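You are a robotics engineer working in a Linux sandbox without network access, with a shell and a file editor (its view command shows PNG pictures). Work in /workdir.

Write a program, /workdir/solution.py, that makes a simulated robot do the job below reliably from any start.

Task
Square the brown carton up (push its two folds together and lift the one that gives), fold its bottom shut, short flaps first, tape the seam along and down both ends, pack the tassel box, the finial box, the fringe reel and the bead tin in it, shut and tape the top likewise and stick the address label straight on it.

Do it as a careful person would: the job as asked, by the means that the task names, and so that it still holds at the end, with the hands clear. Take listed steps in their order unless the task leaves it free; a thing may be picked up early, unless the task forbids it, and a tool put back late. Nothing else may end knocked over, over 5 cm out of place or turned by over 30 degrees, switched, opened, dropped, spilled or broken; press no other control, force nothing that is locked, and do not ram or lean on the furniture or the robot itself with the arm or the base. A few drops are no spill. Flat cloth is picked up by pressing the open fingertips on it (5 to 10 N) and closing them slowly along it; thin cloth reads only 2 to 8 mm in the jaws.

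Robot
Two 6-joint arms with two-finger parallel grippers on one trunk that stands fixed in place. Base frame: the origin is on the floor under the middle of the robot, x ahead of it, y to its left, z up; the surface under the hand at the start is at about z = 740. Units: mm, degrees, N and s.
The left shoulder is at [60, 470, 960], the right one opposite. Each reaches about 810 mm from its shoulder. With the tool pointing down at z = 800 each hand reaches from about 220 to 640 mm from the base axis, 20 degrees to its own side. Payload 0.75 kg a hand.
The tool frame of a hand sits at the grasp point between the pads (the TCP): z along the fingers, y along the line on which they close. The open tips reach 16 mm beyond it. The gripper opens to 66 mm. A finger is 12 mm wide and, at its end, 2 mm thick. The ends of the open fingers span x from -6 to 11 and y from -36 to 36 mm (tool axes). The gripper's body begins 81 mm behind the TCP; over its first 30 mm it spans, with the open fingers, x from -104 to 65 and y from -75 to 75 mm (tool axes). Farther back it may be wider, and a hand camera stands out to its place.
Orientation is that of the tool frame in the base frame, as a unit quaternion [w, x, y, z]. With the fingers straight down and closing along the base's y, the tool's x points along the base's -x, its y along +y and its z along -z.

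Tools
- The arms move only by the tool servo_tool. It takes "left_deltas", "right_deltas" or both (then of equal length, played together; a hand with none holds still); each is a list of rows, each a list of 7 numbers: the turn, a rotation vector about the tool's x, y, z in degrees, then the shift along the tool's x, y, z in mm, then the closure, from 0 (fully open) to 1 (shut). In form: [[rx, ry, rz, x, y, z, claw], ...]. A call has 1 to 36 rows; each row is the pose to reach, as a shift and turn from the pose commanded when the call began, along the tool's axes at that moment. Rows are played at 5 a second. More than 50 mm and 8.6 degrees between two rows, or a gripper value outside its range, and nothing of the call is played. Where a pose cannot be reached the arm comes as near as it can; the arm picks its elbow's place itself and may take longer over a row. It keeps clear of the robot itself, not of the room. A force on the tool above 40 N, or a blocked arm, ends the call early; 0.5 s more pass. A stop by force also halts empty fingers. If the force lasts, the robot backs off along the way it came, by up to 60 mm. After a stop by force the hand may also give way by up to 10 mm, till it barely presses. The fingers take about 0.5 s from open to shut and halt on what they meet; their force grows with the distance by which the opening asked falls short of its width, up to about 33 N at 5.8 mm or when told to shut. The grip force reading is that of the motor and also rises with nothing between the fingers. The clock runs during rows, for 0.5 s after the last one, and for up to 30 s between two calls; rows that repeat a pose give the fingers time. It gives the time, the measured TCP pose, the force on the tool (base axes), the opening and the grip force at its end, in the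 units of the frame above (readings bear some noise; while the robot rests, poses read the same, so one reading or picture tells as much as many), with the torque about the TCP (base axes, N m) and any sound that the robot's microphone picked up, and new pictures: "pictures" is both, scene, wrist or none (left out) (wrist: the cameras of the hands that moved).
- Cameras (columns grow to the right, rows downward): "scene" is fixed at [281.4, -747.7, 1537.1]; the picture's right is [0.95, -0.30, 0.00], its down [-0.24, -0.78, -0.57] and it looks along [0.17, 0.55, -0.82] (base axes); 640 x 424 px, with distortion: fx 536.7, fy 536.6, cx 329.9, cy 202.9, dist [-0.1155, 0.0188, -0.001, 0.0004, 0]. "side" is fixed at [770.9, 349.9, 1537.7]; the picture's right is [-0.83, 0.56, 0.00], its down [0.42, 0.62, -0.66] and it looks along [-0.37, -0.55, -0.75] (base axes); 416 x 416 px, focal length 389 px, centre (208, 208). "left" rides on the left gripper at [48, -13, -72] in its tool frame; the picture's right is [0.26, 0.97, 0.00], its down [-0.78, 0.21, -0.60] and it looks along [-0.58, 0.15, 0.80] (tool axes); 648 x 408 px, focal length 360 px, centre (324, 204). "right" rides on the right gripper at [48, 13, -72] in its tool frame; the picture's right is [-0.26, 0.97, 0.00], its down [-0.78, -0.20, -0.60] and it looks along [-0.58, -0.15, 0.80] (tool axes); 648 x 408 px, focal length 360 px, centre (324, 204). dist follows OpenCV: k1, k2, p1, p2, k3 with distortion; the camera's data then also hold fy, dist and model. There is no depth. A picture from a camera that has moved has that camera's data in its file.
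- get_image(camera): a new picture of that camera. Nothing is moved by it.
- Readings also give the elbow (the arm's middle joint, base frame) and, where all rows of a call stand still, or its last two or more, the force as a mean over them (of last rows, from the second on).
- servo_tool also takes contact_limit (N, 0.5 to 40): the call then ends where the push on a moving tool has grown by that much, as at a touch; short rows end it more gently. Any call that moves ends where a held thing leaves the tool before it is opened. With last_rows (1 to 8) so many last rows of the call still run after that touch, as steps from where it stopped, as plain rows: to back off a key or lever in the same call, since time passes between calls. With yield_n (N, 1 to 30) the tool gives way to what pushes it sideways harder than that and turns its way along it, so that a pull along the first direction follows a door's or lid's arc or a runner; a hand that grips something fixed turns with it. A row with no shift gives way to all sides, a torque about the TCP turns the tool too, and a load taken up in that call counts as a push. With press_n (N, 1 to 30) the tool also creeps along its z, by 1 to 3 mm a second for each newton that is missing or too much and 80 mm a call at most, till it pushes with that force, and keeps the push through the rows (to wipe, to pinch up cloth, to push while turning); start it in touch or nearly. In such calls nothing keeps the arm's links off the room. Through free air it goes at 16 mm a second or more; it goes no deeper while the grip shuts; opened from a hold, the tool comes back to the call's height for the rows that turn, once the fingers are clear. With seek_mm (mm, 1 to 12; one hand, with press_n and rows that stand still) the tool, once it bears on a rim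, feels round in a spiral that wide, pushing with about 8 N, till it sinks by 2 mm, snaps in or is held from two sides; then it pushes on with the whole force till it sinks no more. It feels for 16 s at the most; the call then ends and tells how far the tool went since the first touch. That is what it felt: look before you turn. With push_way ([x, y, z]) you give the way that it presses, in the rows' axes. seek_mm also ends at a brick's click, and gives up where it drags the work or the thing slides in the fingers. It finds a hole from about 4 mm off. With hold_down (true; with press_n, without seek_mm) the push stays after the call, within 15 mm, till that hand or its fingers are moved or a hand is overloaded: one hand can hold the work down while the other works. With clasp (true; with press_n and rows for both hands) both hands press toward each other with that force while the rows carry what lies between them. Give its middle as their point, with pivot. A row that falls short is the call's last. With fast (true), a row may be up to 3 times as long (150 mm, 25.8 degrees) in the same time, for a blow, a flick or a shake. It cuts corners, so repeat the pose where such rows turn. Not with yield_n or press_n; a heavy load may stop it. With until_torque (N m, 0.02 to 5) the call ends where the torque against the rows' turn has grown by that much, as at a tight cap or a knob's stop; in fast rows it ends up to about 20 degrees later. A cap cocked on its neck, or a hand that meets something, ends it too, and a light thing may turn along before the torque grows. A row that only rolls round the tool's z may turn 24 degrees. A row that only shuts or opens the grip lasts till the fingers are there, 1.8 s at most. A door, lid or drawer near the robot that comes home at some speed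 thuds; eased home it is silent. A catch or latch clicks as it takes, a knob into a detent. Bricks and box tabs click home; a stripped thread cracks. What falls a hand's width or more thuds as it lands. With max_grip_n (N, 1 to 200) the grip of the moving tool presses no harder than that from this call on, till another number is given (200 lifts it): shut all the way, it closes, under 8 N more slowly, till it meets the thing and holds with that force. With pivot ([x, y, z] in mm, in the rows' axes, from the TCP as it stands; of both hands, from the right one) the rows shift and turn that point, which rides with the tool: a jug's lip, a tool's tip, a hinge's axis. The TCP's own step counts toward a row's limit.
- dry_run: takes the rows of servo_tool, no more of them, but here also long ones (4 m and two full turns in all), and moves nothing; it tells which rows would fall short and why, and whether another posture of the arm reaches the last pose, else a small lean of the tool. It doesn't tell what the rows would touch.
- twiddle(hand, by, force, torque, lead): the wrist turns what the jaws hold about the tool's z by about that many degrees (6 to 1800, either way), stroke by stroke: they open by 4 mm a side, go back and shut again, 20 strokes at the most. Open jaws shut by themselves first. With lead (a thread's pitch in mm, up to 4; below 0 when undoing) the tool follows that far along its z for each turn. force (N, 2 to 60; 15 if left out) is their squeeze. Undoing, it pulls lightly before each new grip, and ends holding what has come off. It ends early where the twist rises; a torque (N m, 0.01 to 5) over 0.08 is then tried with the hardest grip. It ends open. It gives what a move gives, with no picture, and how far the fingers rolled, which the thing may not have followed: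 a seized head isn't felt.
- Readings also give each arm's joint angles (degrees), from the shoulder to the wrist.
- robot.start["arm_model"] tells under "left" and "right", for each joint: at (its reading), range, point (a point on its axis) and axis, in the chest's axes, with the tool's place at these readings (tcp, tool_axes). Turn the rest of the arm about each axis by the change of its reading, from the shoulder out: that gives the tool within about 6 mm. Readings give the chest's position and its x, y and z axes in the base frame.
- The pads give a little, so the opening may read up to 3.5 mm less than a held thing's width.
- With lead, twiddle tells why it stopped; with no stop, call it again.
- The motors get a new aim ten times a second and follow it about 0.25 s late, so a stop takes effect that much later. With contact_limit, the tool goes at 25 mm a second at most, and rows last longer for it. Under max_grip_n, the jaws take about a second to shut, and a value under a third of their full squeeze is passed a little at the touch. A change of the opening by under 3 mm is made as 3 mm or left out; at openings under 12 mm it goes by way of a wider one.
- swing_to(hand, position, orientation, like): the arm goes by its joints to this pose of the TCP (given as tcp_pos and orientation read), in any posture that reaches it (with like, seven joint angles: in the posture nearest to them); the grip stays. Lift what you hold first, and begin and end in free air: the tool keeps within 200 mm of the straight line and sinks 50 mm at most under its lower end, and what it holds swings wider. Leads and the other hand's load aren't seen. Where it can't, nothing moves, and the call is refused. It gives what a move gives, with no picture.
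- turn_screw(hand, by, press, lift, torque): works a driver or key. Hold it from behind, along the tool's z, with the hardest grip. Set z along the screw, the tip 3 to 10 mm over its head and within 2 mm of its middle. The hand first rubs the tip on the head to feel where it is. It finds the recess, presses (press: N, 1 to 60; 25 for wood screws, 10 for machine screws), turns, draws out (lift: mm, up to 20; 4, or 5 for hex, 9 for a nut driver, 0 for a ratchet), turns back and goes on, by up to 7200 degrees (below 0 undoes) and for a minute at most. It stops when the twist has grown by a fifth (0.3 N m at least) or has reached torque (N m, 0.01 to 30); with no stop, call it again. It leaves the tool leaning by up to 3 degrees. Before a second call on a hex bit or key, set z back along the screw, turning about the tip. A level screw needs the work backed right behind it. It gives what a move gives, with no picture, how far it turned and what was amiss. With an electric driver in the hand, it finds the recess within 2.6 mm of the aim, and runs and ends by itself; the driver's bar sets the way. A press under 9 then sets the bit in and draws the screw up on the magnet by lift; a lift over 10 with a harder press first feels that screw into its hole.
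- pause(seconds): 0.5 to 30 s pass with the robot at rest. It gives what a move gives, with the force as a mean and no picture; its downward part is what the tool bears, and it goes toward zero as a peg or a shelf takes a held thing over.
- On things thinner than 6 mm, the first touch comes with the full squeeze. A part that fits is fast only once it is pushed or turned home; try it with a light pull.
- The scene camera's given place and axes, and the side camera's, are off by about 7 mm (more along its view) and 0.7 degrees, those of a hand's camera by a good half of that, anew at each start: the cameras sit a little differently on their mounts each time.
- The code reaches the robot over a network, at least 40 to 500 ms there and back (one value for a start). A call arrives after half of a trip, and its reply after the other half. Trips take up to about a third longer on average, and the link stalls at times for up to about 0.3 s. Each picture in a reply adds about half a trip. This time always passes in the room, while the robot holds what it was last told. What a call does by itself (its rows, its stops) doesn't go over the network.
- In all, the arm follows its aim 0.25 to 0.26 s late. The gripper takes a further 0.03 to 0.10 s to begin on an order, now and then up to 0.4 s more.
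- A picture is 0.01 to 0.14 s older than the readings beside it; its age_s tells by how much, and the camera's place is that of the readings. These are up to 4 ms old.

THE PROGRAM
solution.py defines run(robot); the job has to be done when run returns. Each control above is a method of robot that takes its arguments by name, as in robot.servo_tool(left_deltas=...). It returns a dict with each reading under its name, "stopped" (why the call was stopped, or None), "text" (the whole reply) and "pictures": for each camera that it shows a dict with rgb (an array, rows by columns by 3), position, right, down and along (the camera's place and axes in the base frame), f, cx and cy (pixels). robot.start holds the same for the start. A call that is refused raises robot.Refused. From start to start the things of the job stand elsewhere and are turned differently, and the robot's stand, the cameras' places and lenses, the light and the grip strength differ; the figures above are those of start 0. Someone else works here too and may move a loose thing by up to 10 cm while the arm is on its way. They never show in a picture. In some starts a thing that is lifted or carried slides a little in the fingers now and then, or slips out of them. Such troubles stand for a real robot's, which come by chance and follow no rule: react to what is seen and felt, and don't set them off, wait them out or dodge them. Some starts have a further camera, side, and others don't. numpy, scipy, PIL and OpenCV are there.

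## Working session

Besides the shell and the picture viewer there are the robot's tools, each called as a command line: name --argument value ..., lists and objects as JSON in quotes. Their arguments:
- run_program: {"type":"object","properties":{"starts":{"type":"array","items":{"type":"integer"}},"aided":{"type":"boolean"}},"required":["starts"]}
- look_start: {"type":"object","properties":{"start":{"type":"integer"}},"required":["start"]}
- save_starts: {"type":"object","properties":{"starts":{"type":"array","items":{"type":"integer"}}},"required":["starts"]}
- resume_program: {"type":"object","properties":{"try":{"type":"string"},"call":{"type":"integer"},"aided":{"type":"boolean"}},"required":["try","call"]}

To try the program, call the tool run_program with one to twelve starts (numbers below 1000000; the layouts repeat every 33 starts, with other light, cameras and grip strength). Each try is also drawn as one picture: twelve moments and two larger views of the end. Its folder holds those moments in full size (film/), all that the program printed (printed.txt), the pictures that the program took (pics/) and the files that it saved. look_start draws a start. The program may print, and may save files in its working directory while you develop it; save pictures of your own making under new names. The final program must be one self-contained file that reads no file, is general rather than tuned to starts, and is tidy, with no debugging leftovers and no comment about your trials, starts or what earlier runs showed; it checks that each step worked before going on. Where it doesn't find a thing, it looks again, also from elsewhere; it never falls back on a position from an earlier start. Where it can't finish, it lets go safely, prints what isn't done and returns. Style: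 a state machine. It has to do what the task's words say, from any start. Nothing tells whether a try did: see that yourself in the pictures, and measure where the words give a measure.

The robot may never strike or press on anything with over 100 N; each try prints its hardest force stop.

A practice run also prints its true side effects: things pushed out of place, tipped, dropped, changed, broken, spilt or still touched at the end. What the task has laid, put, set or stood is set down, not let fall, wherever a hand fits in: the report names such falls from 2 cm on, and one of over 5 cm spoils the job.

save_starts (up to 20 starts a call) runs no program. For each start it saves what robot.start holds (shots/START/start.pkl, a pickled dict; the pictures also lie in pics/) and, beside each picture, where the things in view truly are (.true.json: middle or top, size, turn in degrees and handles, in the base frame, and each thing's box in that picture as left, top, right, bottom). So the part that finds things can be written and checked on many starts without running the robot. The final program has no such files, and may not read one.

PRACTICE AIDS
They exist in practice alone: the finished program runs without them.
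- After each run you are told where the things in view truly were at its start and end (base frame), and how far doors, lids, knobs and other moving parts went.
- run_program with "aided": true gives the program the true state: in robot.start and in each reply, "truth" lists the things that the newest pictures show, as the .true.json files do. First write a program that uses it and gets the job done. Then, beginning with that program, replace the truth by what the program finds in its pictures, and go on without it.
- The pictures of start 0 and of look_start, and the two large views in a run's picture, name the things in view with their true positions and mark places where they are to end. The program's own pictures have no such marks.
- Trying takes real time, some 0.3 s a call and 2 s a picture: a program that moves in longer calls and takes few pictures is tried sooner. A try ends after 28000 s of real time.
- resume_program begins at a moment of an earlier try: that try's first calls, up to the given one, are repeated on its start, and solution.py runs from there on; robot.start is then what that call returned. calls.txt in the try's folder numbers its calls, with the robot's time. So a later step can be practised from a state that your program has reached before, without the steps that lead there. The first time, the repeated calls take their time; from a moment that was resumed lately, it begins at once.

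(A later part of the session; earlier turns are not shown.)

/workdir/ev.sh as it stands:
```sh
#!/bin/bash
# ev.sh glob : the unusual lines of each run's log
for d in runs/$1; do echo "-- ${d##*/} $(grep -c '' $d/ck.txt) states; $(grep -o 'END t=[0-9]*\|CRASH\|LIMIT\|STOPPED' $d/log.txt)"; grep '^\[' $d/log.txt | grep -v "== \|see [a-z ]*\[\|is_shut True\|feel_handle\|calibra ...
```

run_program --starts '[197,198,199,200,201,202,203,204,205,206,207,208]'

```text
start 197: the program ran to its end; ended at 960 s after 409 calls; force stops 0; side effects: none; picture: runs/096_start197/film.png
truly, at the start (base frame, mm): brown carton middle [469.0, -81.0, 742.0], turned -73.0 degrees; tassel box middle [358.0, 126.0, 755.0], turned -145.0 degrees; brown carton inside top [426.0, -93.0, 828.0], turned -73.0 degrees; finial box middle [412.0, 263.0, 757.0], turned 36.0 degrees; fringe reel middle [462.0, 103.0, 759.0], turned 85.0 degrees; bead tin middle [556.0, 188.0, 757.0], turned -138.0 degrees; address label middle [643.0, 112.0, 815.0], turned -89.0 degrees; brown carton left bottom flap middle [373.0, -73.0, 749.0], turned to 0.0 degrees (shut 90.0, open 0.0); brown carton left wall middle [459.0, -47.0, 749.0], turned to 2.0 degrees (shut 90.0, open 0.0); brown carton front bottom flap middle [379.0, -107.0, 742.0], turned to 0.0 degrees (shut 90.0, open 0.0); brown carton left top flap middle [545.0, -21.0, 749.0], turned to 0.0 degrees (shut 90.0, open 0.0); brown carton front top flap middle [559.0, -54.0, 742.0], turned to 0.0 degrees (shut 90.0, open 0.0); brown carton back bottom flap middle [427.0, -270.0, 752.0], turned to 0.0 degrees (shut 90.0, open 0.0); label feeder middle [669.0, 112.0, 777.0], turned -89.0 degrees; brown carton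 right bottom flap middle [441.0, -303.0, 745.0], turned to -0.0 degrees (shut 90.0, open 0.0); brown carton back wall middle [517.0, -244.0, 752.0], turned to 178.0 degrees (shut 90.0, open 0.0)
truly, at the end (base frame, mm): brown carton middle [455.0, -101.0, 792.0], turned -42.0 degrees; tassel box middle [427.0, -135.0, 762.0], turned 131.0 degrees; brown carton inside top [397.0, -166.0, 748.0], turned -42.0 degrees; finial box middle [372.0, -192.0, 763.0], turned -42.0 degrees; fringe reel middle [428.0, -131.0, 796.0], turned 89.0 degrees; bead tin middle [368.0, -193.0, 797.0], turned -149.0 degrees; address label middle [412.0, -128.0, 845.0], turned -132.0 degrees; brown carton back top flap middle [365.0, -196.0, 843.0], turned to 90.3 degrees (shut 90.0, open 0.0); brown carton right top flap middle [455.0, -216.0, 839.0], turned to 90.0 degrees (shut 90.0, open 0.0); red tape gun middle [490.0, -506.0, 769.0], turned -17.0 degrees; brown carton back wall middle [336.0, -228.0, 792.0], turned to 88.6 degrees (shut 90.0, open 0.0); brown carton right wall middle [487.0, -246.0, 792.0], turned to 91.4 degrees (shut 90.0, open 0.0); brown carton front top flap middle [426.0, -134.0, 843.0], turned to 90.3 degrees (shut 90.0, open 0.0); brown carton left top flap middle [336.0, -113.0, 838.0], turned to 91.9 degrees (shut 90.0, open 0.0); brown carton right bottom flap middle [455.0, -216.0, 745.0], turned to 89.7 degrees (shut 90.0, open 0.0); brown carton back bottom flap middle [365.0, -196.0, 742.0], turned to 90.0 degrees (shut 90.0, open 0.0)
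truly, parts that move: brown carton left bottom flap turns from 90 (shut) to 0 (open) degrees: 0 at the start, 0 to 168 on the way, 89.7 at the end; brown carton left wall turns from 90 (shut) to 0 (open) degrees: 2 at the start, 2 to 135 on the way, 91.4 at the end; brown carton front bottom flap turns from 90 (shut) to 0 (open) degrees: 0 at the start, 0 to 90.3 on the way, 90 at the end; brown carton left top flap turns from 90 (shut) to 0 (open) degrees: 0 at the start, 0 to 168.2 on the way, 91.9 at the end; brown carton front top flap turns from 90 (shut) to 0 (open) degrees: 0 at the start, 0 to 90.3 on the way, 90.3 at the end; brown carton back bottom flap turns from 90 (shut) to 0 (open) degrees: 0 at the start, 0 to 90.3 on the way, 90 at the end; brown carton right bottom flap turns from 90 (shut) to 0 (open) degrees: -0 at the start, -0 to 158.5 on the way, 89.7 at the end; brown carton back wall turns from 90 (shut) to 0 (open) degrees: 178 at the start, 45 to 178 on the way, 88.6 at the end

start 198: the program ran to its end; ended at 928 s after 373 calls; force stops 0; side effects: none; picture: runs/096_start198/film.png
truly, at the start (base frame, mm): brown carton middle [435.0, -215.0, 742.0], turned -90.0 degrees; tassel box middle [320.0, -10.0, 755.0], turned -2.0 degrees; brown carton inside top [390.0, -215.0, 828.0], turned -90.0 degrees; finial box middle [403.0, 46.0, 757.0], turned 93.0 degrees; fringe reel middle [416.0, -36.0, 759.0], turned -8.0 degrees; bead tin middle [416.0, 168.0, 757.0], turned 120.0 degrees; address label middle [540.0, 30.0, 815.0], turned -90.0 degrees; brown carton left wall middle [435.0, -180.0, 749.0], turned to 2.0 degrees (shut 90.0, open 0.0); brown carton front bottom flap middle [341.0, -215.0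, 742.0], turned to 0.0 degrees (shut 90.0, open 0.0); brown carton left bottom flap middle [345.0, -180.0, 749.0], turned to 0.0 degrees (shut 90.0, open 0.0); brown carton back wall middle [435.0, -385.0, 752.0], turned to 178.0 degrees (shut 90.0, open 0.0); brown carton back bottom flap middle [341.0, -385.0, 752.0], turned to 0.0 degrees (shut 90.0, open 0.0); brown carton front top flap middle [529.0, -215.0, 742.0], turned to 0.0 degrees (shut 90.0, open 0.0); brown carton left top flap middle [525.0, -180.0, 749.0], turned to 0.0 degrees (shut 90.0, open 0.0); brown carton right wall middle [435.0, -420.0, 745.0], turned to 2.0 degrees (shut 90.0, open 0.0); brown carton right bottom flap middle [345.0, -420.0, 745.0], turned to -0.0 degrees (shut 90.0, open 0.0)
truly, at the end (base frame, mm): brown carton middle [456.0, -100.0, 792.0], turned -43.0 degrees; tassel box middle [421.0, -136.0, 762.0], turned -45.0 degrees; brown carton inside top [398.0, -164.0, 748.0], turned -43.0 degrees; finial box middle [371.0, -192.0, 763.0], turned 137.0 degrees; fringe reel middle [428.0, -132.0, 796.0], turned 11.0 degrees; bead tin middle [371.0, -190.0, 797.0], turned 122.0 degrees; address label middle [416.0, -126.0, 845.0], turned -132.0 degrees; brown carton right top flap middle [455.0, -214.0, 839.0], turned to 90.0 degrees (shut 90.0, open 0.0); brown carton back top flap middle [365.0, -193.0, 843.0], turned to 90.3 degrees (shut 90.0, open 0.0); brown carton back wall middle [335.0, -224.0, 792.0], turned to 88.4 degrees (shut 90.0, open 0.0); brown carton right wall middle [486.0, -245.0, 792.0], turned to 91.6 degrees (shut 90.0, open 0.0); red tape gun middle [471.0, -633.0, 769.0], turned 4.0 degrees; brown carton front top flap middle [427.0, -132.0,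 843.0], turned to 90.3 degrees (shut 90.0, open 0.0); brown carton left top flap middle [337.0, -110.0, 838.0], turned to 92.0 degrees (shut 90.0, open 0.0); brown carton back bottom flap middle [365.0, -193.0, 742.0], turned to 90.0 degrees (shut 90.0, open 0.0)
truly, parts that move: brown carton left wall turns from 90 (shut) to 0 (open) degrees: 2 at the start, 2 to 135 on the way, 91.6 at the end; brown carton front bottom flap turns from 90 (shut) to 0 (open) degrees: 0 at the start, 0 to 90.3 on the way, 90 at the end; brown carton left bottom flap turns from 90 (shut) to 0 (open) degrees: 0 at the start, 0 to 167.4 on the way, 89.7 at the end; brown carton back wall turns from 90 (shut) to 0 (open) degrees: 178 at the start, 45 to 178 on the way, 88.4 at the end; brown carton back bottom flap turns from 90 (shut) to 0 (open) degrees: 0 at the start, 0 to 90.3 on the way, 90 at the end; brown carton front top flap turns from 90 (shut) to 0 (open) degrees: 0 at the start, 0 to 90.3 on the way, 90.3 at the end; brown carton left top flap turns from 90 (shut) to 0 (open) degrees: 0 at the start, 0 to 167.2 on the way, 92 at the end; brown carton right wall turns from 90 (shut) to 0 (open) degrees: 2 at the start, 2 to 135 on the way, 91.6 at the end

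start 199: the program ran to its end; ended at 906 s after 377 calls; force stops 0; side effects: none; picture: runs/096_start199/film.png
truly, at the start (base frame, mm): brown carton middle [485.0, -115.0, 742.0], turned -90.0 degrees; tassel box middle [329.0, 63.0, 755.0], turned 105.0 degrees; brown carton inside top [440.0, -115.0, 828.0], turned -90.0 degrees; finial box middle [423.0, 146.0, 757.0], turned -171.0 degrees; fringe reel middle [537.0, 74.0, 759.0], turned 151.0 degrees; bead tin middle [382.0, 258.0, 757.0], turned -120.0 degrees; address label middle [531.0, 193.0, 815.0], turned -78.0 degrees; brown carton left bottom flap middle [395.0, -80.0, 749.0], turned to 0.0 degrees (shut 90.0, open 0.0); brown carton front bottom flap middle [391.0, -115.0, 742.0], turned to 0.0 degrees (shut 90.0, open 0.0); brown carton left wall middle [485.0, -80.0, 749.0], turned to 2.0 degrees (shut 90.0, open 0.0); brown carton back bottom flap middle [391.0, -285.0, 752.0], turned to 0.0 degrees (shut 90.0, open 0.0); brown carton right bottom flap middle [395.0, -320.0, 745.0], turned to -0.0 degrees (shut 90.0, open 0.0); brown carton back wall middle [485.0, -285.0, 752.0], turned to 178.0 degrees (shut 90.0, open 0.0); label feeder middle [556.0, 198.0, 777.0], turned -78.0 degrees; brown carton left top flap middle [575.0, -80.0, 749.0], turned to 0.0 degrees (shut 90.0, open 0.0); brown carton right wall middle [485.0, -320.0, 745.0], turned to 2.0 degrees (shut 90.0, open 0.0)
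truly, at the end (base frame, mm): brown carton middle [444.0, -96.0, 792.0], turned -48.0 degrees; tassel box middle [409.0, -124.0, 762.0], turned 128.0 degrees; brown carton inside top [380.0, -154.0, 748.0], turned -48.0 degrees; finial box middle [353.0, -175.0, 764.0], turned 130.0 degrees; fringe reel middle [412.0, -116.0, 796.0], turned 74.0 degrees; bead tin middle [351.0, -177.0, 799.0], turned -108.0 degrees; address label middle [399.0, -116.0, 845.0], turned -139.0 degrees; brown carton right top flap middle [432.0, -210.0, 839.0], turned to 90.0 degrees (shut 90.0, open 0.0); brown carton back top flap middle [344.0, -180.0, 843.0], turned to 90.3 degrees (shut 90.0, open 0.0); brown carton right wall middle [460.0, -243.0, 792.0], turned to 91.5 degrees (shut 90.0, open 0.0); brown carton back wall middle [312.0, -209.0, 792.0], turned to 88.5 degrees (shut 90.0, open 0.0); label feeder middle [556.0, 198.0, 777.0], turned -78.0 degrees; red tape gun middle [565.0, -476.0, 769.0], turned 4.0 degrees; brown carton front top flap middle [412.0, -125.0, 843.0], turned to 90.3 degrees (shut 90.0, open 0.0); brown carton right bottom flap middle [432.0, -210.0, 745.0], turned to 89.7 degrees (shut 90.0, open 0.0); brown carton left top flap middle [324.0, -95.0, 838.0], turned to 91.7 degrees (shut 90.0, open 0.0)
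truly, parts that move: brown carton left bottom flap turns from 90 (shut) to 0 (open) degrees: 0 at the start, 0 to 167.7 on the way, 89.7 at the end; brown carton front bottom flap turns from 90 (shut) to 0 (open) degrees: 0 at the start, 0 to 90.3 on the way, 90 at the end; brown carton left wall turns from 90 (shut) to 0 (open) degrees: 2 at the start, 2 to 135 on the way, 91.5 at the end; brown carton back bottom flap turns from 90 (shut) to 0 (open) degrees: 0 at the start, 0 to 90.3 on the way, 90 at the end; brown carton right bottom flap turns from 90 (shut) to 0 (open) degrees: -0 at the start, -0 to 159.2 on the way, 89.7 at the end; brown carton back wall turns from 90 (shut) to 0 (open) degrees: 178 at the start, 45 to 178 on the way, 88.5 at the end; brown carton left top flap turns from 90 (shut) to 0 (open) degrees: 0 at the start, 0 to 167.9 on the way, 91.7 at the end; brown carton right wall turns from 90 (shut) to 0 (open) degrees: 2 at the start, 2 to 135 on the way, 91.5 at the end

start 200: the program ran to its end; ended at 942 s after 420 calls; force stops 0; side effects: none; picture: runs/096_start200/film.png
truly, at the start (base frame, mm): tassel box middle [284.0, 7.0, 755.0], turned 96.0 degrees; brown carton inside top [460.0, -179.0, 828.0], turned -100.0 degrees; finial box middle [383.0, 15.0, 757.0], turned -130.0 degrees; fringe reel middle [376.0, 285.0, 759.0], turned -137.0 degrees; bead tin middle [343.0, 122.0, 757.0], turned 140.0 degrees; address label middle [510.0, 84.0, 815.0], turned -111.0 degrees; brown carton back bottom flap middle [382.0, -338.0, 752.0], turned to 0.0 degrees (shut 90.0, open 0.0); brown carton right bottom flap middle [380.0, -373.0, 745.0], turned to -0.0 degrees (shut 90.0, open 0.0); brown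 carton back wall middle [475.0, -354.0, 752.0], turned to 178.0 degrees (shut 90.0, open 0.0); brown carton front bottom flap middle [412.0, -170.0, 742.0], turned to 0.0 degrees (shut 90.0, open 0.0); brown carton left bottom flap middle [422.0, -137.0, 749.0], turned to 0.0 degrees (shut 90.0, open 0.0); label feeder middle [534.0, 74.0, 777.0], turned -111.0 degrees; brown carton right wall middle [469.0, -389.0, 745.0], turned to 2.0 degrees (shut 90.0, open 0.0); brown carton left wall middle [510.0, -152.0, 749.0], turned to 2.0 degrees (shut 90.0, open 0.0); brown carton back top flap middle [567.0, -370.0, 752.0], turned to 0.0 degrees (shut 90.0, open 0.0); brown carton front top flap middle [597.0, -203.0, 742.0], turned to 0.0 degrees (shut 90.0, open 0.0)
truly, at the end (base frame, mm): brown carton middle [451.0, -93.0, 792.0], turned -43.0 degrees; tassel box middle [426.0, -123.0, 762.0], turned 134.0 degrees; brown carton inside top [392.0, -157.0, 748.0], turned -43.0 degrees; finial box middle [367.0, -183.0, 763.0], turned 136.0 degrees; fringe reel middle [423.0, -122.0, 796.0], turned -121.0 degrees; bead tin middle [364.0, -184.0, 797.0], turned 146.0 degrees; address label middle [409.0, -118.0, 845.0], turned -132.0 degrees; brown carton right top flap middle [449.0, -208.0, 839.0], turned to 90.0 degrees (shut 90.0, open 0.0); brown carton back top flap middle [359.0, -186.0, 843.0], turned to 90.2 degrees (shut 90.0, open 0.0); brown carton back wall middle [330.0, -218.0, 792.0], turned to 88.7 degrees (shut 90.0, open 0.0); brown carton right wall middle [480.0, -239.0, 792.0], turned to 91.3 degrees (shut 90.0, open 0.0); red tape gun middle [508.0, -569.0, 769.0], turned -22.0 degrees; brown carton front top flap middle [422.0, -125.0,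 843.0], turned to 90.3 degrees (shut 90.0, open 0.0); brown carton left top flap middle [332.0, -103.0, 838.0], turned to 91.1 degrees (shut 90.0, open 0.0); brown carton right bottom flap middle [449.0, -208.0, 745.0], turned to 89.7 degrees (shut 90.0, open 0.0); brown carton back bottom flap middle [359.0, -186.0, 742.0], turned to 90.0 degrees (shut 90.0, open 0.0)
truly, parts that move: brown carton back bottom flap turns from 90 (shut) to 0 (open) degrees: 0 at the start, 0 to 90.3 on the way, 90 at the end; brown carton right bottom flap turns from 90 (shut) to 0 (open) degrees: -0 at the start, -0 to 159.2 on the way, 89.7 at the end; brown carton back wall turns from 90 (shut) to 0 (open) degrees: 178 at the start, 45 to 178 on the way, 88.7 at the end; brown carton front bottom flap turns from 90 (shut) to 0 (open) degrees: 0 at the start, 0 to 90.3 on the way, 90 at the end; brown carton left bottom flap turns from 90 (shut) to 0 (open) degrees: 0 at the start, 0 to 167.6 on the way, 89.7 at the end; brown carton right wall turns from 90 (shut) to 0 (open) degrees: 2 at the start, 2 to 135 on the way, 91.3 at the end; brown carton left wall turns from 90 (shut) to 0 (open) degrees: 2 at the start, 2 to 135 on the way, 91.3 at the end; brown carton back top flap turns from 90 (shut) to 0 (open) degrees: 0 at the start, -4 to 90.3 on the way, 90.2 at the end

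start 201: the program ran to its end; ended at 817 s after 357 calls; force stops 0; side effects: none; picture: runs/096_start201/film.png
truly, at the start (base frame, mm): brown carton middle [386.0, -198.0, 742.0], turned -74.0 degrees; tassel box middle [387.0, 140.0, 755.0], turned 95.0 degrees; brown carton inside top [343.0, -211.0, 828.0], turned -74.0 degrees; finial box middle [305.0, 8.0, 757.0], turned -101.0 degrees; fringe reel middle [281.0, 139.0, 759.0], turned 21.0 degrees; bead tin middle [426.0, 30.0, 757.0], turned 106.0 degrees; address label middle [524.0, 100.0, 815.0], turned -82.0 degrees; label feeder middle [550.0, 103.0, 777.0], turned -82.0 degrees; brown carton back wall middle [434.0, -361.0, 752.0], turned to 178.0 degrees (shut 90.0, open 0.0); brown carton back bottom flap middle [344.0, -388.0, 752.0], turned to 0.0 degrees (shut 90.0, open 0.0); brown carton right wall middle [444.0, -395.0, 745.0], turned to 2.0 degrees (shut 90.0, open 0.0); brown carton right bottom flap middle [357.0, -420.0, 745.0], turned to -0.0 degrees (shut 90.0, open 0.0); brown carton back top flap middle [524.0, -335.0, 752.0], turned to 0.0 degrees (shut 90.0, open 0.0); brown carton front bottom flap middle [296.0, -225.0, 742.0], turned to 0.0 degrees (shut 90.0, open 0.0); brown carton left wall middle [376.0, -164.0, 749.0], turned to 2.0 degrees (shut 90.0, open 0.0); brown carton left bottom flap middle [290.0, -190.0, 749.0], turned to 0.0 degrees (shut 90.0, open 0.0)
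truly, at the end (base frame, mm): brown carton middle [458.0, -99.0, 792.0], turned -43.0 degrees; tassel box middle [429.0, -133.0, 762.0], turned 133.0 degrees; brown carton inside top [399.0, -162.0, 748.0], turned -43.0 degrees; finial box middle [373.0, -188.0, 763.0], turned -44.0 degrees; fringe reel middle [429.0, -128.0, 796.0], turned 58.0 degrees; bead tin middle [370.0, -188.0, 797.0], turned 93.0 degrees; address label middle [420.0, -124.0, 845.0], turned -133.0 degrees; brown carton right top flap middle [455.0, -214.0, 839.0], turned to 90.0 degrees (shut 90.0, open 0.0); brown carton back top flap middle [366.0, -191.0, 843.0], turned to 90.3 degrees (shut 90.0, open 0.0); brown carton back wall middle [336.0, -222.0, 792.0], turned to 88.5 degrees (shut 90.0, open 0.0); brown carton right wall middle [486.0, -244.0, 792.0], turned to 91.5 degrees (shut 90.0, open 0.0); red tape gun middle [494.0, -643.0, 769.0], turned -3.0 degrees; brown carton front top flap middle [429.0, -130.0, 843.0], turned to 90.3 degrees (shut 90.0, open 0.0); label feeder middle [550.0, 103.0, 777.0], turned -82.0 degrees; brown carton right bottom flap middle [455.0, -214.0, 745.0], turned to 89.7 degrees (shut 90.0, open 0.0); brown carton left top flap middle [339.0, -108.0, 838.0], turned to 91.7 degrees (shut 90.0, open 0.0)
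truly, parts that move: brown carton back wall turns from 90 (shut) to 0 (open) degrees: 178 at the start, 45 to 178 on the way, 88.5 at the end; brown carton back bottom flap turns from 90 (shut) to 0 (open) degrees: 0 at the start, 0 to 90.3 on the way, 90 at the end; brown carton right wall turns from 90 (shut) to 0 (open) degrees: 2 at the start, 2 to 135 on the way, 91.5 at the end; brown carton right bottom flap turns from 90 (shut) to 0 (open) degrees: -0 at the start, -0 to 159.2 on the way, 89.7 at the end; brown carton back top flap turns from 90 (shut) to 0 (open) degrees: 0 at the start, -3.6 to 90.3 on the way, 90.3 at the end; brown carton front bottom flap turns from 90 (shut) to 0 (open) degrees: 0 at the start, 0 to 90.3 on the way, 90 at the end; brown carton left wall turns from 90 (shut) to 0 (open) degrees: 2 at the start, 2 to 135 on the way, 91.5 at the end; brown carton left bottom flap turns from 90 (shut) to 0 (open) degrees: 0 at the start, 0 to 167.6 on the way, 89.7 at the end

start 202: the program ran to its end; ended at 927 s after 369 calls; force stops 0; side effects: none; picture: runs/096_start202/film.png
truly, at the start (base frame, mm): brown carton middle [484.0, -269.0, 742.0], turned -79.0 degrees; tassel box middle [321.0, -124.0, 755.0], turned -1.0 degrees; brown carton inside top [440.0, -277.0, 828.0], turned -79.0 degrees; finial box middle [307.0, 62.0, 757.0], turned 97.0 degrees; fringe reel middle [505.0, 170.0, 759.0], turned -1.0 degrees; bead tin middle [411.0, 60.0, 757.0], turned 74.0 degrees; address label middle [515.0, 11.0, 815.0], turned -87.0 degrees; brown carton back bottom flap middle [422.0, -453.0, 752.0], turned to 0.0 degrees (shut 90.0, open 0.0); brown carton back wall middle [515.0, -436.0,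 752.0], turned to 178.0 degrees (shut 90.0, open 0.0); brown carton front bottom flap middle [391.0, -286.0, 742.0], turned to 0.0 degrees (shut 90.0, open 0.0); brown carton left bottom flap middle [389.0, -251.0, 749.0], turned to 0.0 degrees (shut 90.0, open 0.0); brown carton left wall middle [477.0, -235.0, 749.0], turned to 2.0 degrees (shut 90.0, open 0.0); brown carton back top flap middle [607.0, -419.0, 752.0], turned to 0.0 degrees (shut 90.0, open 0.0); brown carton front top flap middle [576.0, -252.0, 742.0], turned to 0.0 degrees (shut 90.0, open 0.0); brown carton left top flap middle [566.0, -218.0, 749.0], turned to 0.0 degrees (shut 90.0, open 0.0); label feeder middle [541.0, 13.0, 777.0], turned -87.0 degrees
truly, at the end (base frame, mm): brown carton middle [458.0, -90.0, 792.0], turned -41.0 degrees; tassel box middle [424.0, -126.0, 762.0], turned 138.0 degrees; brown carton inside top [401.0, -155.0, 748.0], turned -41.0 degrees; finial box middle [375.0, -185.0, 763.0], turned 141.0 degrees; fringe reel middle [429.0, -120.0, 796.0], turned -12.0 degrees; bead tin middle [372.0, -180.0, 797.0], turned 34.0 degrees; address label middle [418.0, -115.0, 845.0], turned -131.0 degrees; brown carton back top flap middle [368.0, -185.0, 843.0], turned to 90.3 degrees (shut 90.0, open 0.0); brown carton right top flap middle [459.0, -204.0, 839.0], turned to 90.0 degrees (shut 90.0, open 0.0); brown carton back wall middle [340.0, -217.0, 792.0], turned to 88.4 degrees (shut 90.0, open 0.0); brown carton right wall middle [491.0, -234.0, 792.0], turned to 91.6 degrees (shut 90.0, open 0.0); brown carton front top flap middle [430.0, -122.0, 843.0], turned to 90.3 degrees (shut 90.0, open 0.0); brown carton left top flap middle [339.0, -103.0, 838.0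], turned to 91.9 degrees (shut 90.0, open 0.0); red tape gun middle [532.0, -670.0, 769.0], turned 24.0 degrees; brown carton back bottom flap middle [368.0, -185.0, 742.0], turned to 90.0 degrees (shut 90.0, open 0.0); pale spindle middle [460.0, 754.0, 791.0], turned -90.0 degrees
truly, parts that move: brown carton back bottom flap turns from 90 (shut) to 0 (open) degrees: 0 at the start, 0 to 90.3 on the way, 90 at the end; brown carton back wall turns from 90 (shut) to 0 (open) degrees: 178 at the start, 45 to 178 on the way, 88.4 at the end; brown carton front bottom flap turns from 90 (shut) to 0 (open) degrees: 0 at the start, 0 to 90.3 on the way, 90 at the end; brown carton left bottom flap turns from 90 (shut) to 0 (open) degrees: 0 at the start, 0 to 167.7 on the way, 89.7 at the end; brown carton left wall turns from 90 (shut) to 0 (open) degrees: 2 at the start, 2 to 135 on the way, 91.6 at the end; brown carton back top flap turns from 90 (shut) to 0 (open) degrees: 0 at the start, -3.6 to 90.3 on the way, 90.3 at the end; brown carton front top flap turns from 90 (shut) to 0 (open) degrees: 0 at the start, 0 to 90.3 on the way, 90.3 at the end; brown carton left top flap turns from 90 (shut) to 0 (open) degrees: 0 at the start, 0 to 167.6 on the way, 91.9 at the end

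start 203: the program ran to its end; ended at 1200 s after 474 calls; force stops 0; side effects: none; picture: runs/096_start203/film.png
truly, at the start (base frame, mm): brown carton middle [485.0, -165.0, 742.0], turned -90.0 degrees; tassel box middle [337.0, 8.0, 755.0], turned 41.0 degrees; brown carton inside top [440.0, -165.0, 828.0], turned -90.0 degrees; finial box middle [376.0, 153.0, 757.0], turned -154.0 degrees; fringe reel middle [458.0, 59.0, 759.0], turned 89.0 degrees; bead tin middle [528.0, 212.0, 757.0], turned 35.0 degrees; address label middle [590.0, 80.0, 815.0], turned -90.0 degrees; brown carton front bottom flap middle [391.0, -165.0, 742.0], turned to 0.0 degrees (shut 90.0, open 0.0); brown carton left bottom flap middle [395.0, -130.0, 749.0], turned to 0.0 degrees (shut 90.0, open 0.0); brown carton back bottom flap middle [391.0, -335.0, 752.0], turned to 0.0 degrees (shut 90.0, open 0.0); brown carton left wall middle [485.0, -130.0, 749.0], turned to 2.0 degrees (shut 90.0, open 0.0); brown carton back wall middle [485.0, -335.0, 752.0], turned to 178.0 degrees (shut 90.0, open 0.0); brown carton right bottom flap middle [395.0, -370.0, 745.0], turned to -0.0 degrees (shut 90.0, open 0.0); brown carton right wall middle [485.0, -370.0, 745.0], turned to 2.0 degrees (shut 90.0, open 0.0); brown carton left top flap middle [575.0, -130.0, 749.0], turned to 0.0 degrees (shut 90.0, open 0.0); label feeder middle [616.0, 80.0, 777.0], turned -90.0 degrees
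truly, at the end (base frame, mm): brown carton middle [449.0, -90.0, 792.0], turned -43.0 degrees; tassel box middle [424.0, -120.0, 762.0], turned 136.0 degrees; brown carton inside top [390.0, -153.0, 748.0], turned -43.0 degrees; finial box middle [362.0, -181.0, 763.0], turned 138.0 degrees; fringe reel middle [426.0, -119.0, 796.0], turned 75.0 degrees; address label middle [407.0, -118.0, 845.0], turned -134.0 degrees; brown carton right top flap middle [447.0, -205.0, 839.0], turned to 90.3 degrees (shut 90.0, open 0.0); brown carton back top flap middle [357.0, -183.0, 843.0], turned to 90.3 degrees (shut 90.0, open 0.0); brown carton back wall middle [328.0, -214.0, 792.0], turned to 88.7 degrees (shut 90.0, open 0.0); brown carton right wall middle [477.0, -236.0, 792.0], turned to 91.3 degrees (shut 90.0, open 0.0); red tape gun middle [511.0, -585.0, 769.0], turned 5.0 degrees; brown carton front top flap middle [420.0, -122.0, 843.0], turned to 90.3 degrees (shut 90.0, open 0.0); brown carton right bottom flap middle [447.0, -205.0, 745.0], turned to 89.7 degrees (shut 90.0, open 0.0); brown carton left top flap middle [331.0, -99.0, 838.0], turned to 92.2 degrees (shut 90.0, open 0.0); brown carton back bottom flap middle [357.0, -183.0, 742.0], turned to 90.0 degrees (shut 90.0, open 0.0)
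truly, parts that move: brown carton front bottom flap turns from 90 (shut) to 0 (open) degrees: 0 at the start, 0 to 90.3 on the way, 90 at the end; brown carton left bottom flap turns from 90 (shut) to 0 (open) degrees: 0 at the start, 0 to 167.3 on the way, 89.7 at the end; brown carton back bottom flap turns from 90 (shut) to 0 (open) degrees: 0 at the start, 0 to 90.4 on the way, 90 at the end; brown carton left wall turns from 90 (shut) to 0 (open) degrees: 2 at the start, 2 to 135 on the way, 91.3 at the end; brown carton back wall turns from 90 (shut) to 0 (open) degrees: 178 at the start, 45 to 178 on the way, 88.7 at the end; brown carton right bottom flap turns from 90 (shut) to 0 (open) degrees: -0 at the start, -0 to 159.1 on the way, 89.7 at the end; brown carton right wall turns from 90 (shut) to 0 (open) degrees: 2 at the start, 2 to 135 on the way, 91.3 at the end; brown carton left top flap turns from 90 (shut) to 0 (open) degrees: 0 at the start, 0 to 168 on the way, 92.2 at the end

start 204: the program ran to its end; ended at 845 s after 340 calls; force stops 0; side effects: none; picture: runs/096_start204/film.png
truly, at the start (base frame, mm): brown carton middle [408.0, -126.0, 742.0], turned -73.0 degrees; tassel box middle [350.0, 69.0, 755.0], turned -109.0 degrees; brown carton inside top [366.0, -140.0, 828.0], turned -73.0 degrees; finial box middle [370.0, 190.0, 757.0], turned -118.0 degrees; fringe reel middle [504.0, 56.0, 759.0], turned 79.0 degrees; bead tin middle [479.0, 147.0, 757.0], turned 157.0 degrees; address label middle [617.0, 152.0, 815.0], turned -56.0 degrees; brown carton left bottom flap middle [312.0, -120.0, 749.0], turned to 0.0 degrees (shut 90.0, open 0.0); brown carton front bottom flap middle [319.0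, -154.0, 742.0], turned to 0.0 degrees (shut 90.0, open 0.0); brown carton left wall middle [398.0, -93.0, 749.0], turned to 2.0 degrees (shut 90.0, open 0.0); brown carton back bottom flap middle [369.0, -316.0, 752.0], turned to 0.0 degrees (shut 90.0, open 0.0); brown carton left top flap middle [484.0, -66.0, 749.0], turned to 0.0 degrees (shut 90.0, open 0.0); brown carton back wall middle [459.0, -289.0, 752.0], turned to 178.0 degrees (shut 90.0, open 0.0); brown carton front top flap middle [498.0, -99.0, 742.0], turned to 0.0 degrees (shut 90.0, open 0.0); brown carton right bottom flap middle [383.0, -349.0, 745.0], turned to -0.0 degrees (shut 90.0, open 0.0); brown carton right wall middle [469.0, -322.0, 745.0], turned to 2.0 degrees (shut 90.0, open 0.0)
truly, at the end (base frame, mm): brown carton middle [454.0, -93.0, 792.0], turned -43.0 degrees; tassel box middle [424.0, -124.0, 762.0], turned -48.0 degrees; finial box middle [368.0, -183.0, 763.0], turned -43.0 degrees; fringe reel middle [426.0, -119.0, 796.0], turned 95.0 degrees; bead tin middle [367.0, -182.0, 797.0], turned 156.0 degrees; address label middle [412.0, -117.0, 845.0], turned -134.0 degrees; brown carton right top flap middle [451.0, -208.0, 839.0], turned to 90.0 degrees (shut 90.0, open 0.0); brown carton back top flap middle [362.0, -185.0, 843.0], turned to 90.3 degrees (shut 90.0, open 0.0); brown carton back wall middle [332.0, -216.0, 792.0], turned to 88.4 degrees (shut 90.0, open 0.0); brown carton right wall middle [482.0, -238.0, 792.0], turned to 91.6 degrees (shut 90.0, open 0.0); brown carton front top flap middle [425.0, -125.0, 843.0], turned to 90.3 degrees (shut 90.0, open 0.0); red tape gun middle [592.0, -559.0, 769.0], turned -21.0 degrees; brown carton left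 top flap middle [335.0, -102.0, 838.0], turned to 91.9 degrees (shut 90.0, open 0.0); brown carton back bottom flap middle [362.0, -185.0, 742.0], turned to 90.0 degrees (shut 90.0, open 0.0); label feeder middle [638.0, 167.0, 777.0], turned -56.0 degrees
truly, parts that move: brown carton left bottom flap turns from 90 (shut) to 0 (open) degrees: 0 at the start, 0 to 167.9 on the way, 89.7 at the end; brown carton front bottom flap turns from 90 (shut) to 0 (open) degrees: 0 at the start, 0 to 90.3 on the way, 90 at the end; brown carton left wall turns from 90 (shut) to 0 (open) degrees: 2 at the start, 2 to 135 on the way, 91.6 at the end; brown carton back bottom flap turns from 90 (shut) to 0 (open) degrees: 0 at the start, 0 to 90.3 on the way, 90 at the end; brown carton left top flap turns from 90 (shut) to 0 (open) degrees: 0 at the start, 0 to 167.1 on the way, 91.9 at the end; brown carton back wall turns from 90 (shut) to 0 (open) degrees: 178 at the start, 45 to 178 on the way, 88.4 at the end; brown carton front top flap turns from 90 (shut) to 0 (open) degrees: 0 at the start, -0.1 to 90.3 on the way, 90.3 at the end; brown carton right bottom flap turns from 90 (shut) to 0 (open) degrees: -0 at the start, -0 to 159 on the way, 89.7 at the end

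start 205: the program ran to its end; ended at 763 s after 297 calls; force stops 0; side effects: none; picture: runs/096_start205/film.png
truly, at the start (base frame, mm): brown carton middle [461.0, -154.0, 742.0], turned -98.0 degrees; tassel box middle [345.0, 43.0, 755.0], turned 170.0 degrees; brown carton inside top [417.0, -148.0, 828.0], turned -98.0 degrees; finial box middle [318.0, 248.0, 757.0], turned 74.0 degrees; fringe reel middle [439.0, 51.0, 759.0], turned 179.0 degrees; bead tin middle [434.0, 250.0, 757.0], turned -46.0 degrees; address label middle [546.0, 135.0, 815.0], turned -65.0 degrees; label feeder middle [570.0, 146.0, 777.0], turned -65.0 degrees; brown carton left bottom flap middle [376.0, -107.0, 749.0], turned to 0.0 degrees (shut 90.0, open 0.0); brown carton front bottom flap middle [368.0, -141.0, 742.0], turned to 0.0 degrees (shut 90.0, open 0.0); brown carton left wall middle [465.0, -119.0, 749.0], turned to 2.0 degrees (shut 90.0, open 0.0); brown carton back bottom flap middle [345.0, -310.0, 752.0], turned to 0.0 degrees (shut 90.0, open 0.0); brown carton back wall middle [438.0, -322.0, 752.0], turned to 178.0 degrees (shut 90.0, open 0.0); brown carton left top flap middle [555.0, -131.0, 749.0], turned to 0.0 degrees (shut 90.0, open 0.0); brown carton right bottom flap middle [344.0, -345.0, 745.0], turned to -0.0 degrees (shut 90.0, open 0.0); brown carton front top flap middle [554.0, -167.0, 742.0], turned to 0.0 degrees (shut 90.0, open 0.0)
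truly, at the end (base frame, mm): brown carton middle [435.0, -22.0, 792.0], turned -57.0 degrees; tassel box middle [390.0, -50.0, 762.0], turned 124.0 degrees; brown carton inside top [362.0, -70.0, 748.0], turned -57.0 degrees; finial box middle [327.0, -89.0, 763.0], turned 121.0 degrees; fringe reel middle [583.0, -6.0, 767.0], turned 74.0 degrees; bead tin middle [434.0, 250.0, 757.0], turned -46.0 degrees; address label middle [546.0, 136.0, 815.0], turned -65.0 degrees; brown carton right top flap middle [427.0, -169.0, 882.0], turned to -0.0 degrees (shut 90.0, open 0.0); brown carton back top flap middle [286.0, -112.0, 886.0], turned to -0.6 degrees (shut 90.0, open 0.0); brown carton right wall middle [427.0, -169.0, 792.0], turned to 92.0 degrees (shut 90.0, open 0.0); brown carton left top flap middle [293.0, 35.0, 882.0], turned to -0.0 degrees (shut 90.0, open 0.0); brown carton back wall middle [286.0, -112.0, 792.0], turned to 88.0 degrees (shut 90.0, open 0.0); label feeder middle [569.0, 147.0, 777.0], turned -65.0 degrees; brown carton front top flap middle [434.0, -23.0, 886.0], turned to 0.9 degrees (shut 90.0, open 0.0); red tape gun middle [503.0, -529.0, 769.0], turned -5.0 degrees; brown carton left wall middle [294.0, 35.0, 792.0], turned to 92.0 degrees (shut 90.0, open 0.0)
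truly, parts that move: brown carton left bottom flap turns from 90 (shut) to 0 (open) degrees: 0 at the start, 0 to 167.3 on the way, 89.9 at the end; brown carton front bottom flap turns from 90 (shut) to 0 (open) degrees: 0 at the start, 0 to 90.3 on the way, 90.2 at the end; brown carton left wall turns from 90 (shut) to 0 (open) degrees: 2 at the start, 2 to 135 on the way, 92 at the end; brown carton back bottom flap turns from 90 (shut) to 0 (open) degrees: 0 at the start, 0 to 90.3 on the way, 90.2 at the end; brown carton back wall turns from 90 (shut) to 0 (open) degrees: 178 at the start, 45 to 178 on the way, 88 at the end; brown carton left top flap turns from 90 (shut) to 0 (open) degrees: 0 at the start, 0 to 0 on the way, -0 at the end; brown carton right bottom flap turns from 90 (shut) to 0 (open) degrees: -0 at the start, -0 to 158.9 on the way, 89.9 at the end; brown carton front top flap turns from 90 (shut) to 0 (open) degrees: 0 at the start, 0 to 5.2 on the way, 0.9 at the end

start 206: the program ran to its end; ended at 839 s after 361 calls; force stops 0; side effects: none; picture: runs/096_start206/film.png
truly, at the start (base frame, mm): brown carton middle [492.0, -162.0, 742.0], turned -101.0 degrees; tassel box middle [447.0, 123.0, 755.0], turned -85.0 degrees; brown carton inside top [448.0, -154.0, 828.0], turned -101.0 degrees; finial box middle [339.0, 137.0, 757.0], turned 140.0 degrees; fringe reel middle [474.0, 19.0, 759.0], turned -69.0 degrees; bead tin middle [457.0, 229.0, 757.0], turned 92.0 degrees; address label middle [590.0, 80.0, 815.0], turned -90.0 degrees; brown carton left bottom flap middle [411.0, -110.0, 749.0], turned to 0.0 degrees (shut 90.0, open 0.0); brown carton front bottom flap middle [400.0,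 -144.0, 742.0], turned to 0.0 degrees (shut 90.0, open 0.0); brown carton left wall middle [499.0, -128.0, 749.0], turned to 2.0 degrees (shut 90.0, open 0.0); brown carton back bottom flap middle [367.0, -311.0, 752.0], turned to 0.0 degrees (shut 90.0, open 0.0); brown carton right bottom flap middle [364.0, -346.0, 745.0], turned to -0.0 degrees (shut 90.0, open 0.0); brown carton back wall middle [459.0, -329.0, 752.0], turned to 178.0 degrees (shut 90.0, open 0.0); brown carton left top flap middle [587.0, -145.0, 749.0], turned to 0.0 degrees (shut 90.0, open 0.0); brown carton right wall middle [453.0, -364.0, 745.0], turned to 2.0 degrees (shut 90.0, open 0.0); brown carton front top flap middle [584.0, -180.0, 742.0], turned to 0.0 degrees (shut 90.0, open 0.0)
truly, at the end (base frame, mm): brown carton middle [448.0, -99.0, 792.0], turned -46.0 degrees; tassel box middle [416.0, -132.0, 762.0], turned -54.0 degrees; brown carton inside top [385.0, -159.0, 748.0], turned -46.0 degrees; finial box middle [358.0, -182.0, 763.0], turned 133.0 degrees; fringe reel middle [418.0, -126.0, 796.0], turned -9.0 degrees; bead tin middle [358.0, -183.0, 797.0], turned 74.0 degrees; address label middle [404.0, -121.0, 845.0], turned -137.0 degrees; brown carton right top flap middle [439.0, -213.0, 839.0], turned to 90.0 degrees (shut 90.0, open 0.0); brown carton back top flap middle [350.0, -186.0, 843.0], turned to 90.2 degrees (shut 90.0, open 0.0); brown carton right wall middle [468.0, -245.0, 792.0], turned to 91.3 degrees (shut 90.0, open 0.0); brown carton back wall middle [319.0, -216.0, 792.0], turned to 88.7 degrees (shut 90.0, open 0.0); red tape gun middle [513.0, -585.0, 769.0], turned 5.0 degrees; brown carton front top flap middle [416.0, -129.0, 843.0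], turned to 90.3 degrees (shut 90.0, open 0.0); brown carton left top flap middle [328.0, -101.0, 838.0], turned to 91.1 degrees (shut 90.0, open 0.0); brown carton back bottom flap middle [350.0, -186.0, 742.0], turned to 90.0 degrees (shut 90.0, open 0.0)
truly, parts that move: brown carton left bottom flap turns from 90 (shut) to 0 (open) degrees: 0 at the start, 0 to 167.5 on the way, 89.7 at the end; brown carton front bottom flap turns from 90 (shut) to 0 (open) degrees: 0 at the start, 0 to 90.3 on the way, 90 at the end; brown carton left wall turns from 90 (shut) to 0 (open) degrees: 2 at the start, 2 to 135 on the way, 91.3 at the end; brown carton back bottom flap turns from 90 (shut) to 0 (open) degrees: 0 at the start, 0 to 90.3 on the way, 90 at the end; brown carton right bottom flap turns from 90 (shut) to 0 (open) degrees: -0 at the start, -0 to 159.4 on the way, 89.7 at the end; brown carton back wall turns from 90 (shut) to 0 (open) degrees: 178 at the start, 45 to 178 on the way, 88.7 at the end; brown carton left top flap turns from 90 (shut) to 0 (open) degrees: 0 at the start, 0 to 167.2 on the way, 91.1 at the end; brown carton right wall turns from 90 (shut) to 0 (open) degrees: 2 at the start, 2 to 135 on the way, 91.3 at the end

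start 207: the program ran to its end; ended at 905 s after 395 calls; force stops 0; side effects: none; picture: runs/096_start207/film.png
truly, at the start (base frame, mm): brown carton middle [554.0, -282.0, 742.0], turned -81.0 degrees; tassel box middle [414.0, -39.0, 755.0], turned 142.0 degrees; brown carton inside top [510.0, -288.0, 828.0], turned -81.0 degrees; finial box middle [413.0, 156.0, 757.0], turned -126.0 degrees; fringe reel middle [323.0, 133.0, 759.0], turned -106.0 degrees; bead tin middle [548.0, 14.0, 757.0], turned 92.0 degrees; address label middle [629.0, -56.0, 815.0], turned -92.0 degrees; brown carton back bottom flap middle [487.0, -464.0, 752.0], turned to 0.0 degrees (shut 90.0, open 0.0); brown carton front bottom flap middle [462.0, -296.0, 742.0], turned to 0.0 degrees (shut 90.0, open 0.0); brown carton left bottom flap middle [460.0, -260.0, 749.0], turned to 0.0 degrees (shut 90.0, open 0.0); brown carton back wall middle [580.0, -449.0, 752.0], turned to 178.0 degrees (shut 90.0, open 0.0); brown carton left wall middle [549.0, -247.0, 749.0], turned to 2.0 degrees (shut 90.0, open 0.0); brown carton back top flap middle [673.0, -435.0, 752.0], turned to 0.0 degrees (shut 90.0, open 0.0); brown carton front top flap middle [647.0, -267.0, 742.0], turned to 0.0 degrees (shut 90.0, open 0.0); brown carton left top flap middle [638.0, -233.0, 749.0], turned to 0.0 degrees (shut 90.0, open 0.0); label feeder middle [655.0, -57.0, 777.0], turned -92.0 degrees
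truly, at the end (base frame, mm): brown carton middle [452.0, -141.0, 792.0], turned -49.0 degrees; tassel box middle [415.0, -171.0, 762.0], turned 129.0 degrees; brown carton inside top [386.0, -198.0, 748.0], turned -49.0 degrees; finial box middle [357.0, -222.0, 763.0], turned -49.0 degrees; bead tin middle [355.0, -221.0, 797.0], turned 89.0 degrees; address label middle [409.0, -161.0, 845.0], turned -139.0 degrees; brown carton right top flap middle [437.0, -255.0, 839.0], turned to 90.0 degrees (shut 90.0, open 0.0); brown carton back top flap middle [351.0, -224.0, 843.0], turned to 90.3 degrees (shut 90.0, open 0.0); brown carton right wall middle [465.0, -289.0, 792.0], turned to 91.4 degrees (shut 90.0, open 0.0); brown carton back wall middle [318.0, -252.0, 792.0], turned to 88.6 degrees (shut 90.0, open 0.0); brown carton front top flap middle [419.0, -170.0, 843.0], turned to 90.3 degrees (shut 90.0, open 0.0); brown carton left top flap middle [332.0, -138.0, 838.0], turned to 91.6 degrees (shut 90.0, open 0.0); red tape gun middle [549.0, -686.0, 769.0], turned 21.0 degrees; brown carton back bottom flap middle [351.0, -224.0, 742.0], turned to 90.0 degrees (shut 90.0, open 0.0); pale spindle middle [510.0, 704.0, 791.0], turned -90.0 degrees; bulb block middle [405.0, 730.0, 751.0], turned -90.0 degrees
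truly, parts that move: brown carton back bottom flap turns from 90 (shut) to 0 (open) degrees: 0 at the start, -0.2 to 90.3 on the way, 90 at the end; brown carton front bottom flap turns from 90 (shut) to 0 (open) degrees: 0 at the start, -0.5 to 90.3 on the way, 90 at the end; brown carton left bottom flap turns from 90 (shut) to 0 (open) degrees: 0 at the start, 0 to 167.4 on the way, 89.7 at the end; brown carton back wall turns from 90 (shut) to 0 (open) degrees: 178 at the start, 45 to 178 on the way, 88.6 at the end; brown carton left wall turns from 90 (shut) to 0 (open) degrees: 2 at the start, 2 to 135 on the way, 91.4 at the end; brown carton back top flap turns from 90 (shut) to 0 (open) degrees: 0 at the start, -3.9 to 90.3 on the way, 90.3 at the end; brown carton front top flap turns from 90 (shut) to 0 (open) degrees: 0 at the start, 0 to 90.3 on the way, 90.3 at the end; brown carton left top flap turns from 90 (shut) to 0 (open) degrees: 0 at the start, -0.7 to 167.8 on the way, 91.6 at the end

start 208: the program ran to its end; ended at 1056 s after 448 calls; force stops 0; side effects: none; picture: runs/096_start208/film.png
truly, at the start (base frame, mm): brown carton middle [485.0, -165.0, 742.0], turned -90.0 degrees; tassel box middle [346.0, 2.0, 755.0], turned -172.0 degrees; brown carton inside top [440.0, -165.0, 828.0], turned -90.0 degrees; finial box middle [375.0, 125.0, 757.0], turned 3.0 degrees; fringe reel middle [489.0, -3.0, 759.0], turned 93.0 degrees; bead tin middle [409.0, 202.0, 757.0], turned -25.0 degrees; address label middle [590.0, 80.0, 815.0], turned -90.0 degrees; brown carton back wall middle [485.0, -335.0, 752.0], turned to 178.0 degrees (shut 90.0, open 0.0); brown carton back bottom flap middle [391.0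, -335.0, 752.0], turned to 0.0 degrees (shut 90.0, open 0.0); brown carton back top flap middle [579.0, -335.0, 752.0], turned to 0.0 degrees (shut 90.0, open 0.0); brown carton front bottom flap middle [391.0, -165.0, 742.0], turned to 0.0 degrees (shut 90.0, open 0.0); brown carton left wall middle [485.0, -130.0, 749.0], turned to 2.0 degrees (shut 90.0, open 0.0); brown carton left bottom flap middle [395.0, -130.0, 749.0], turned to 0.0 degrees (shut 90.0, open 0.0); brown carton front top flap middle [579.0, -165.0, 742.0], turned to 0.0 degrees (shut 90.0, open 0.0); brown carton left top flap middle [575.0, -130.0, 749.0], turned to 0.0 degrees (shut 90.0, open 0.0); red tape gun middle [509.0, -583.0, 769.0], turned 5.0 degrees
truly, at the end (base frame, mm): brown carton middle [442.0, -96.0, 792.0], turned -46.0 degrees; tassel box middle [407.0, -124.0, 762.0], turned 127.0 degrees; brown carton inside top [379.0, -156.0, 748.0], turned -46.0 degrees; finial box middle [349.0, -180.0, 764.0], turned -48.0 degrees; fringe reel middle [411.0, -122.0, 796.0], turned 84.0 degrees; address label middle [400.0, -119.0, 845.0], turned -136.0 degrees; brown carton right top flap middle [433.0, -211.0, 839.0], turned to 90.0 degrees (shut 90.0, open 0.0); brown carton back top flap middle [344.0, -183.0, 843.0], turned to 90.3 degrees (shut 90.0, open 0.0); brown carton right wall middle [461.0, -243.0, 792.0], turned to 91.5 degrees (shut 90.0, open 0.0); brown carton back wall middle [313.0, -213.0, 792.0], turned to 88.5 degrees (shut 90.0, open 0.0); red tape gun middle [514.0, -585.0, 769.0], turned 5.0 degrees; brown carton front top flap middle [410.0, -126.0, 843.0], turned to 90.3 degrees (shut 90.0, open 0.0); brown carton left top flap middle [322.0, -99.0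, 838.0], turned to 91.8 degrees (shut 90.0, open 0.0); brown carton back bottom flap middle [344.0, -183.0, 742.0], turned to 90.0 degrees (shut 90.0, open 0.0)
truly, parts that move: brown carton back wall turns from 90 (shut) to 0 (open) degrees: 178 at the start, 45 to 178 on the way, 88.5 at the end; brown carton back bottom flap turns from 90 (shut) to 0 (open) degrees: 0 at the start, 0 to 90.3 on the way, 90 at the end; brown carton back top flap turns from 90 (shut) to 0 (open) degrees: 0 at the start, -3.8 to 90.3 on the way, 90.3 at the end; brown carton front bottom flap turns from 90 (shut) to 0 (open) degrees: 0 at the start, 0 to 90.3 on the way, 90 at the end; brown carton left wall turns from 90 (shut) to 0 (open) degrees: 2 at the start, 2 to 135 on the way, 91.5 at the end; brown carton left bottom flap turns from 90 (shut) to 0 (open) degrees: 0 at the start, 0 to 167.5 on the way, 89.7 at the end; brown carton front top flap turns from 90 (shut) to 0 (open) degrees: 0 at the start, 0 to 90.3 on the way, 90.3 at the end; brown carton left top flap turns from 90 (shut) to 0 (open) degrees: 0 at the start, 0 to 167.7 on the way, 91.8 at the end
```

```bash
cd /workdir; for r in runs/096_*; do echo "== $r: $(grep -h -i 'job is done\|not done' $r/log.txt | tail -1| cut -c1-150)"; done; ./ev.sh '096_*' | grep -v "see carton NOT FOUND" | cut -c1-200; awk -F'[][]' '$2>=215' runs/096_start205/log.txt | cut -c1-200
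```

```text
== runs/096_start197: [404] The job is done.
== runs/096_start198: [368] The job is done.
== runs/096_start199: [372] The job is done.
== runs/096_start200: [415] The job is done.
== runs/096_start201: [352] The job is done.
== runs/096_start202: [364] The job is done.
== runs/096_start203: [469] The job is done.
== runs/096_start204: [335] The job is done.
== runs/096_start205: [293] Not done: the job from the step 'pack' at the carton's top on (cannot slide the fringe reel clear).
== runs/096_start206: [356] The job is done.
== runs/096_start207: [390] The job is done.
== runs/096_start208: [443] The job is done.
-- 096_start197 39 states; END t=960
[318]     tape_seam False
[330]     tape_share 0.896551724137931
-- 096_start198 38 states; END t=928
[26]    see finial box NOT FOUND off None  cpu1.0 
[223]    ! ['pick'] ['stopped in row 3 (left hand): the held thing left the tool; the commanded pose is now the measured one']
[223] pack: the left hand has lost what it held
-- 096_start199 36 states; END t=906
[31]    ! ['pick'] ['stopped in row 3 (left hand): the held thing left the tool; the commanded pose is now the measured one']
[31] make_room: the left hand has lost what it held
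-- 096_start200 40 states; END t=942
[168]     tape_seam False
-- 096_start201 32 states; END t=817
-- 096_start202 35 states; END t=927
-- 096_start203 41 states; END t=1200
[158]     tape_seam False
[169]     is_shut False
[225]     tape_seam False
-- 096_start204 31 states; END t=845
-- 096_start205 28 states; END t=763
[30] make_room: a fingertip has met something on its way down to the fringe reel
[55] make_room: something lies where the fringe reel is to go
[63] make_room: something lies where the fringe reel is to go
[71] make_room: something lies where the fringe reel is to go
[244]    ! ['pick'] ['stopped in row 3 (left hand): the held thing left the tool; the commanded pose is now the measured one']
[244] pack: the left hand has lost what it held
[278]    see fringe reel NOT FOUND off None  cpu0.5 
[290]    see fringe reel NOT FOUND off None  cpu0.5 
[293] Not done: the job from the step 'pack' at the carton's top on (cannot slide the fringe reel clear).
-- 096_start206 34 states; END t=839
-- 096_start207 40 states; END t=905
-- 096_start208 40 states; END t=1056
[315]    ! ['take_gun'] ['stopped in row 6 (right hand): the held thing left the tool; the commanded pose is now the measured one']
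[315] tape: the right hand has lost what it held
[349]     is_shut False
[215]    see carton [ 383.4 -151.3  101.3   92.2    1.5    1.6    1.6    0.3] off None  cpu0.2 ? None
[215]    see carton [ 383.4 -151.3  101.3   92.2    1.5    1.6    1.6    0.3] off None  cpu0.1 ? None
[215]     tape_share 1.0
[215]    see carton NOT FOUND off None  cpu0.8 ? None
[215]    see carton [ 383.9 -152.7  101.6   92.1   90.6   90.    92.    90.1] off None  cpu0.1 ? None
[215]     tape_share 0.20689655172413793
[215]    see carton [ 383.4 -151.3  101.3   92.1    1.5    1.6    1.6    0.3] off None  cpu0.1 ? None
[215] == pack top t=556
[224]    see carton [356.5 -70.9 123.2  92.1   0.3   0.    2.1   1.2] off None  cpu0.1 ? None
[226]    see tassel box [531.8 288.1 -14.6] off None  cpu0.0 
[235] == pack top t=615
[238]    see carton [356.6 -70.4 123.3  92.3   1.6   0.    2.1   1.4] off None  cpu0.1 ? None
[240]    see finial box [320.4 247.3  73.8] off None  cpu0.0 
[244]    ! ['pick'] ['stopped in row 3 (left hand): the held thing left the tool; the commanded pose is now the measured one']
[244] pack: the left hand has lost what it held
[250] == pack top t=641
[252]    see finial box [317.5 249.2  74.6] off None  cpu0.0 
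[261] == pack top t=667
[264]    see carton [360.2 -68.6 123.   92.5   1.3   0.    0.    1.6] off None  cpu0.1 ? None
[270]    see fringe reel [489.1  25.3  -0. ] off None  cpu0.0 
[272]    see fringe reel [487.1  22.7 -12.9] off None TIPPED cpu0.1 
[278]    see fringe reel NOT FOUND off None  cpu0.5 
[280]    see fringe reel [532.6   0.1 -13.2] off None TIPPED cpu0.0 
[290]    see fringe reel NOT FOUND off None  cpu0.5 
[292]    see fringe reel [583.3  -6.9  82.7] off None TIPPED cpu0.5 
[293] Not done: the job from the step 'pack' at the carton's top on (cannot slide the fringe reel clear).
[297] END t=763 ? None
```

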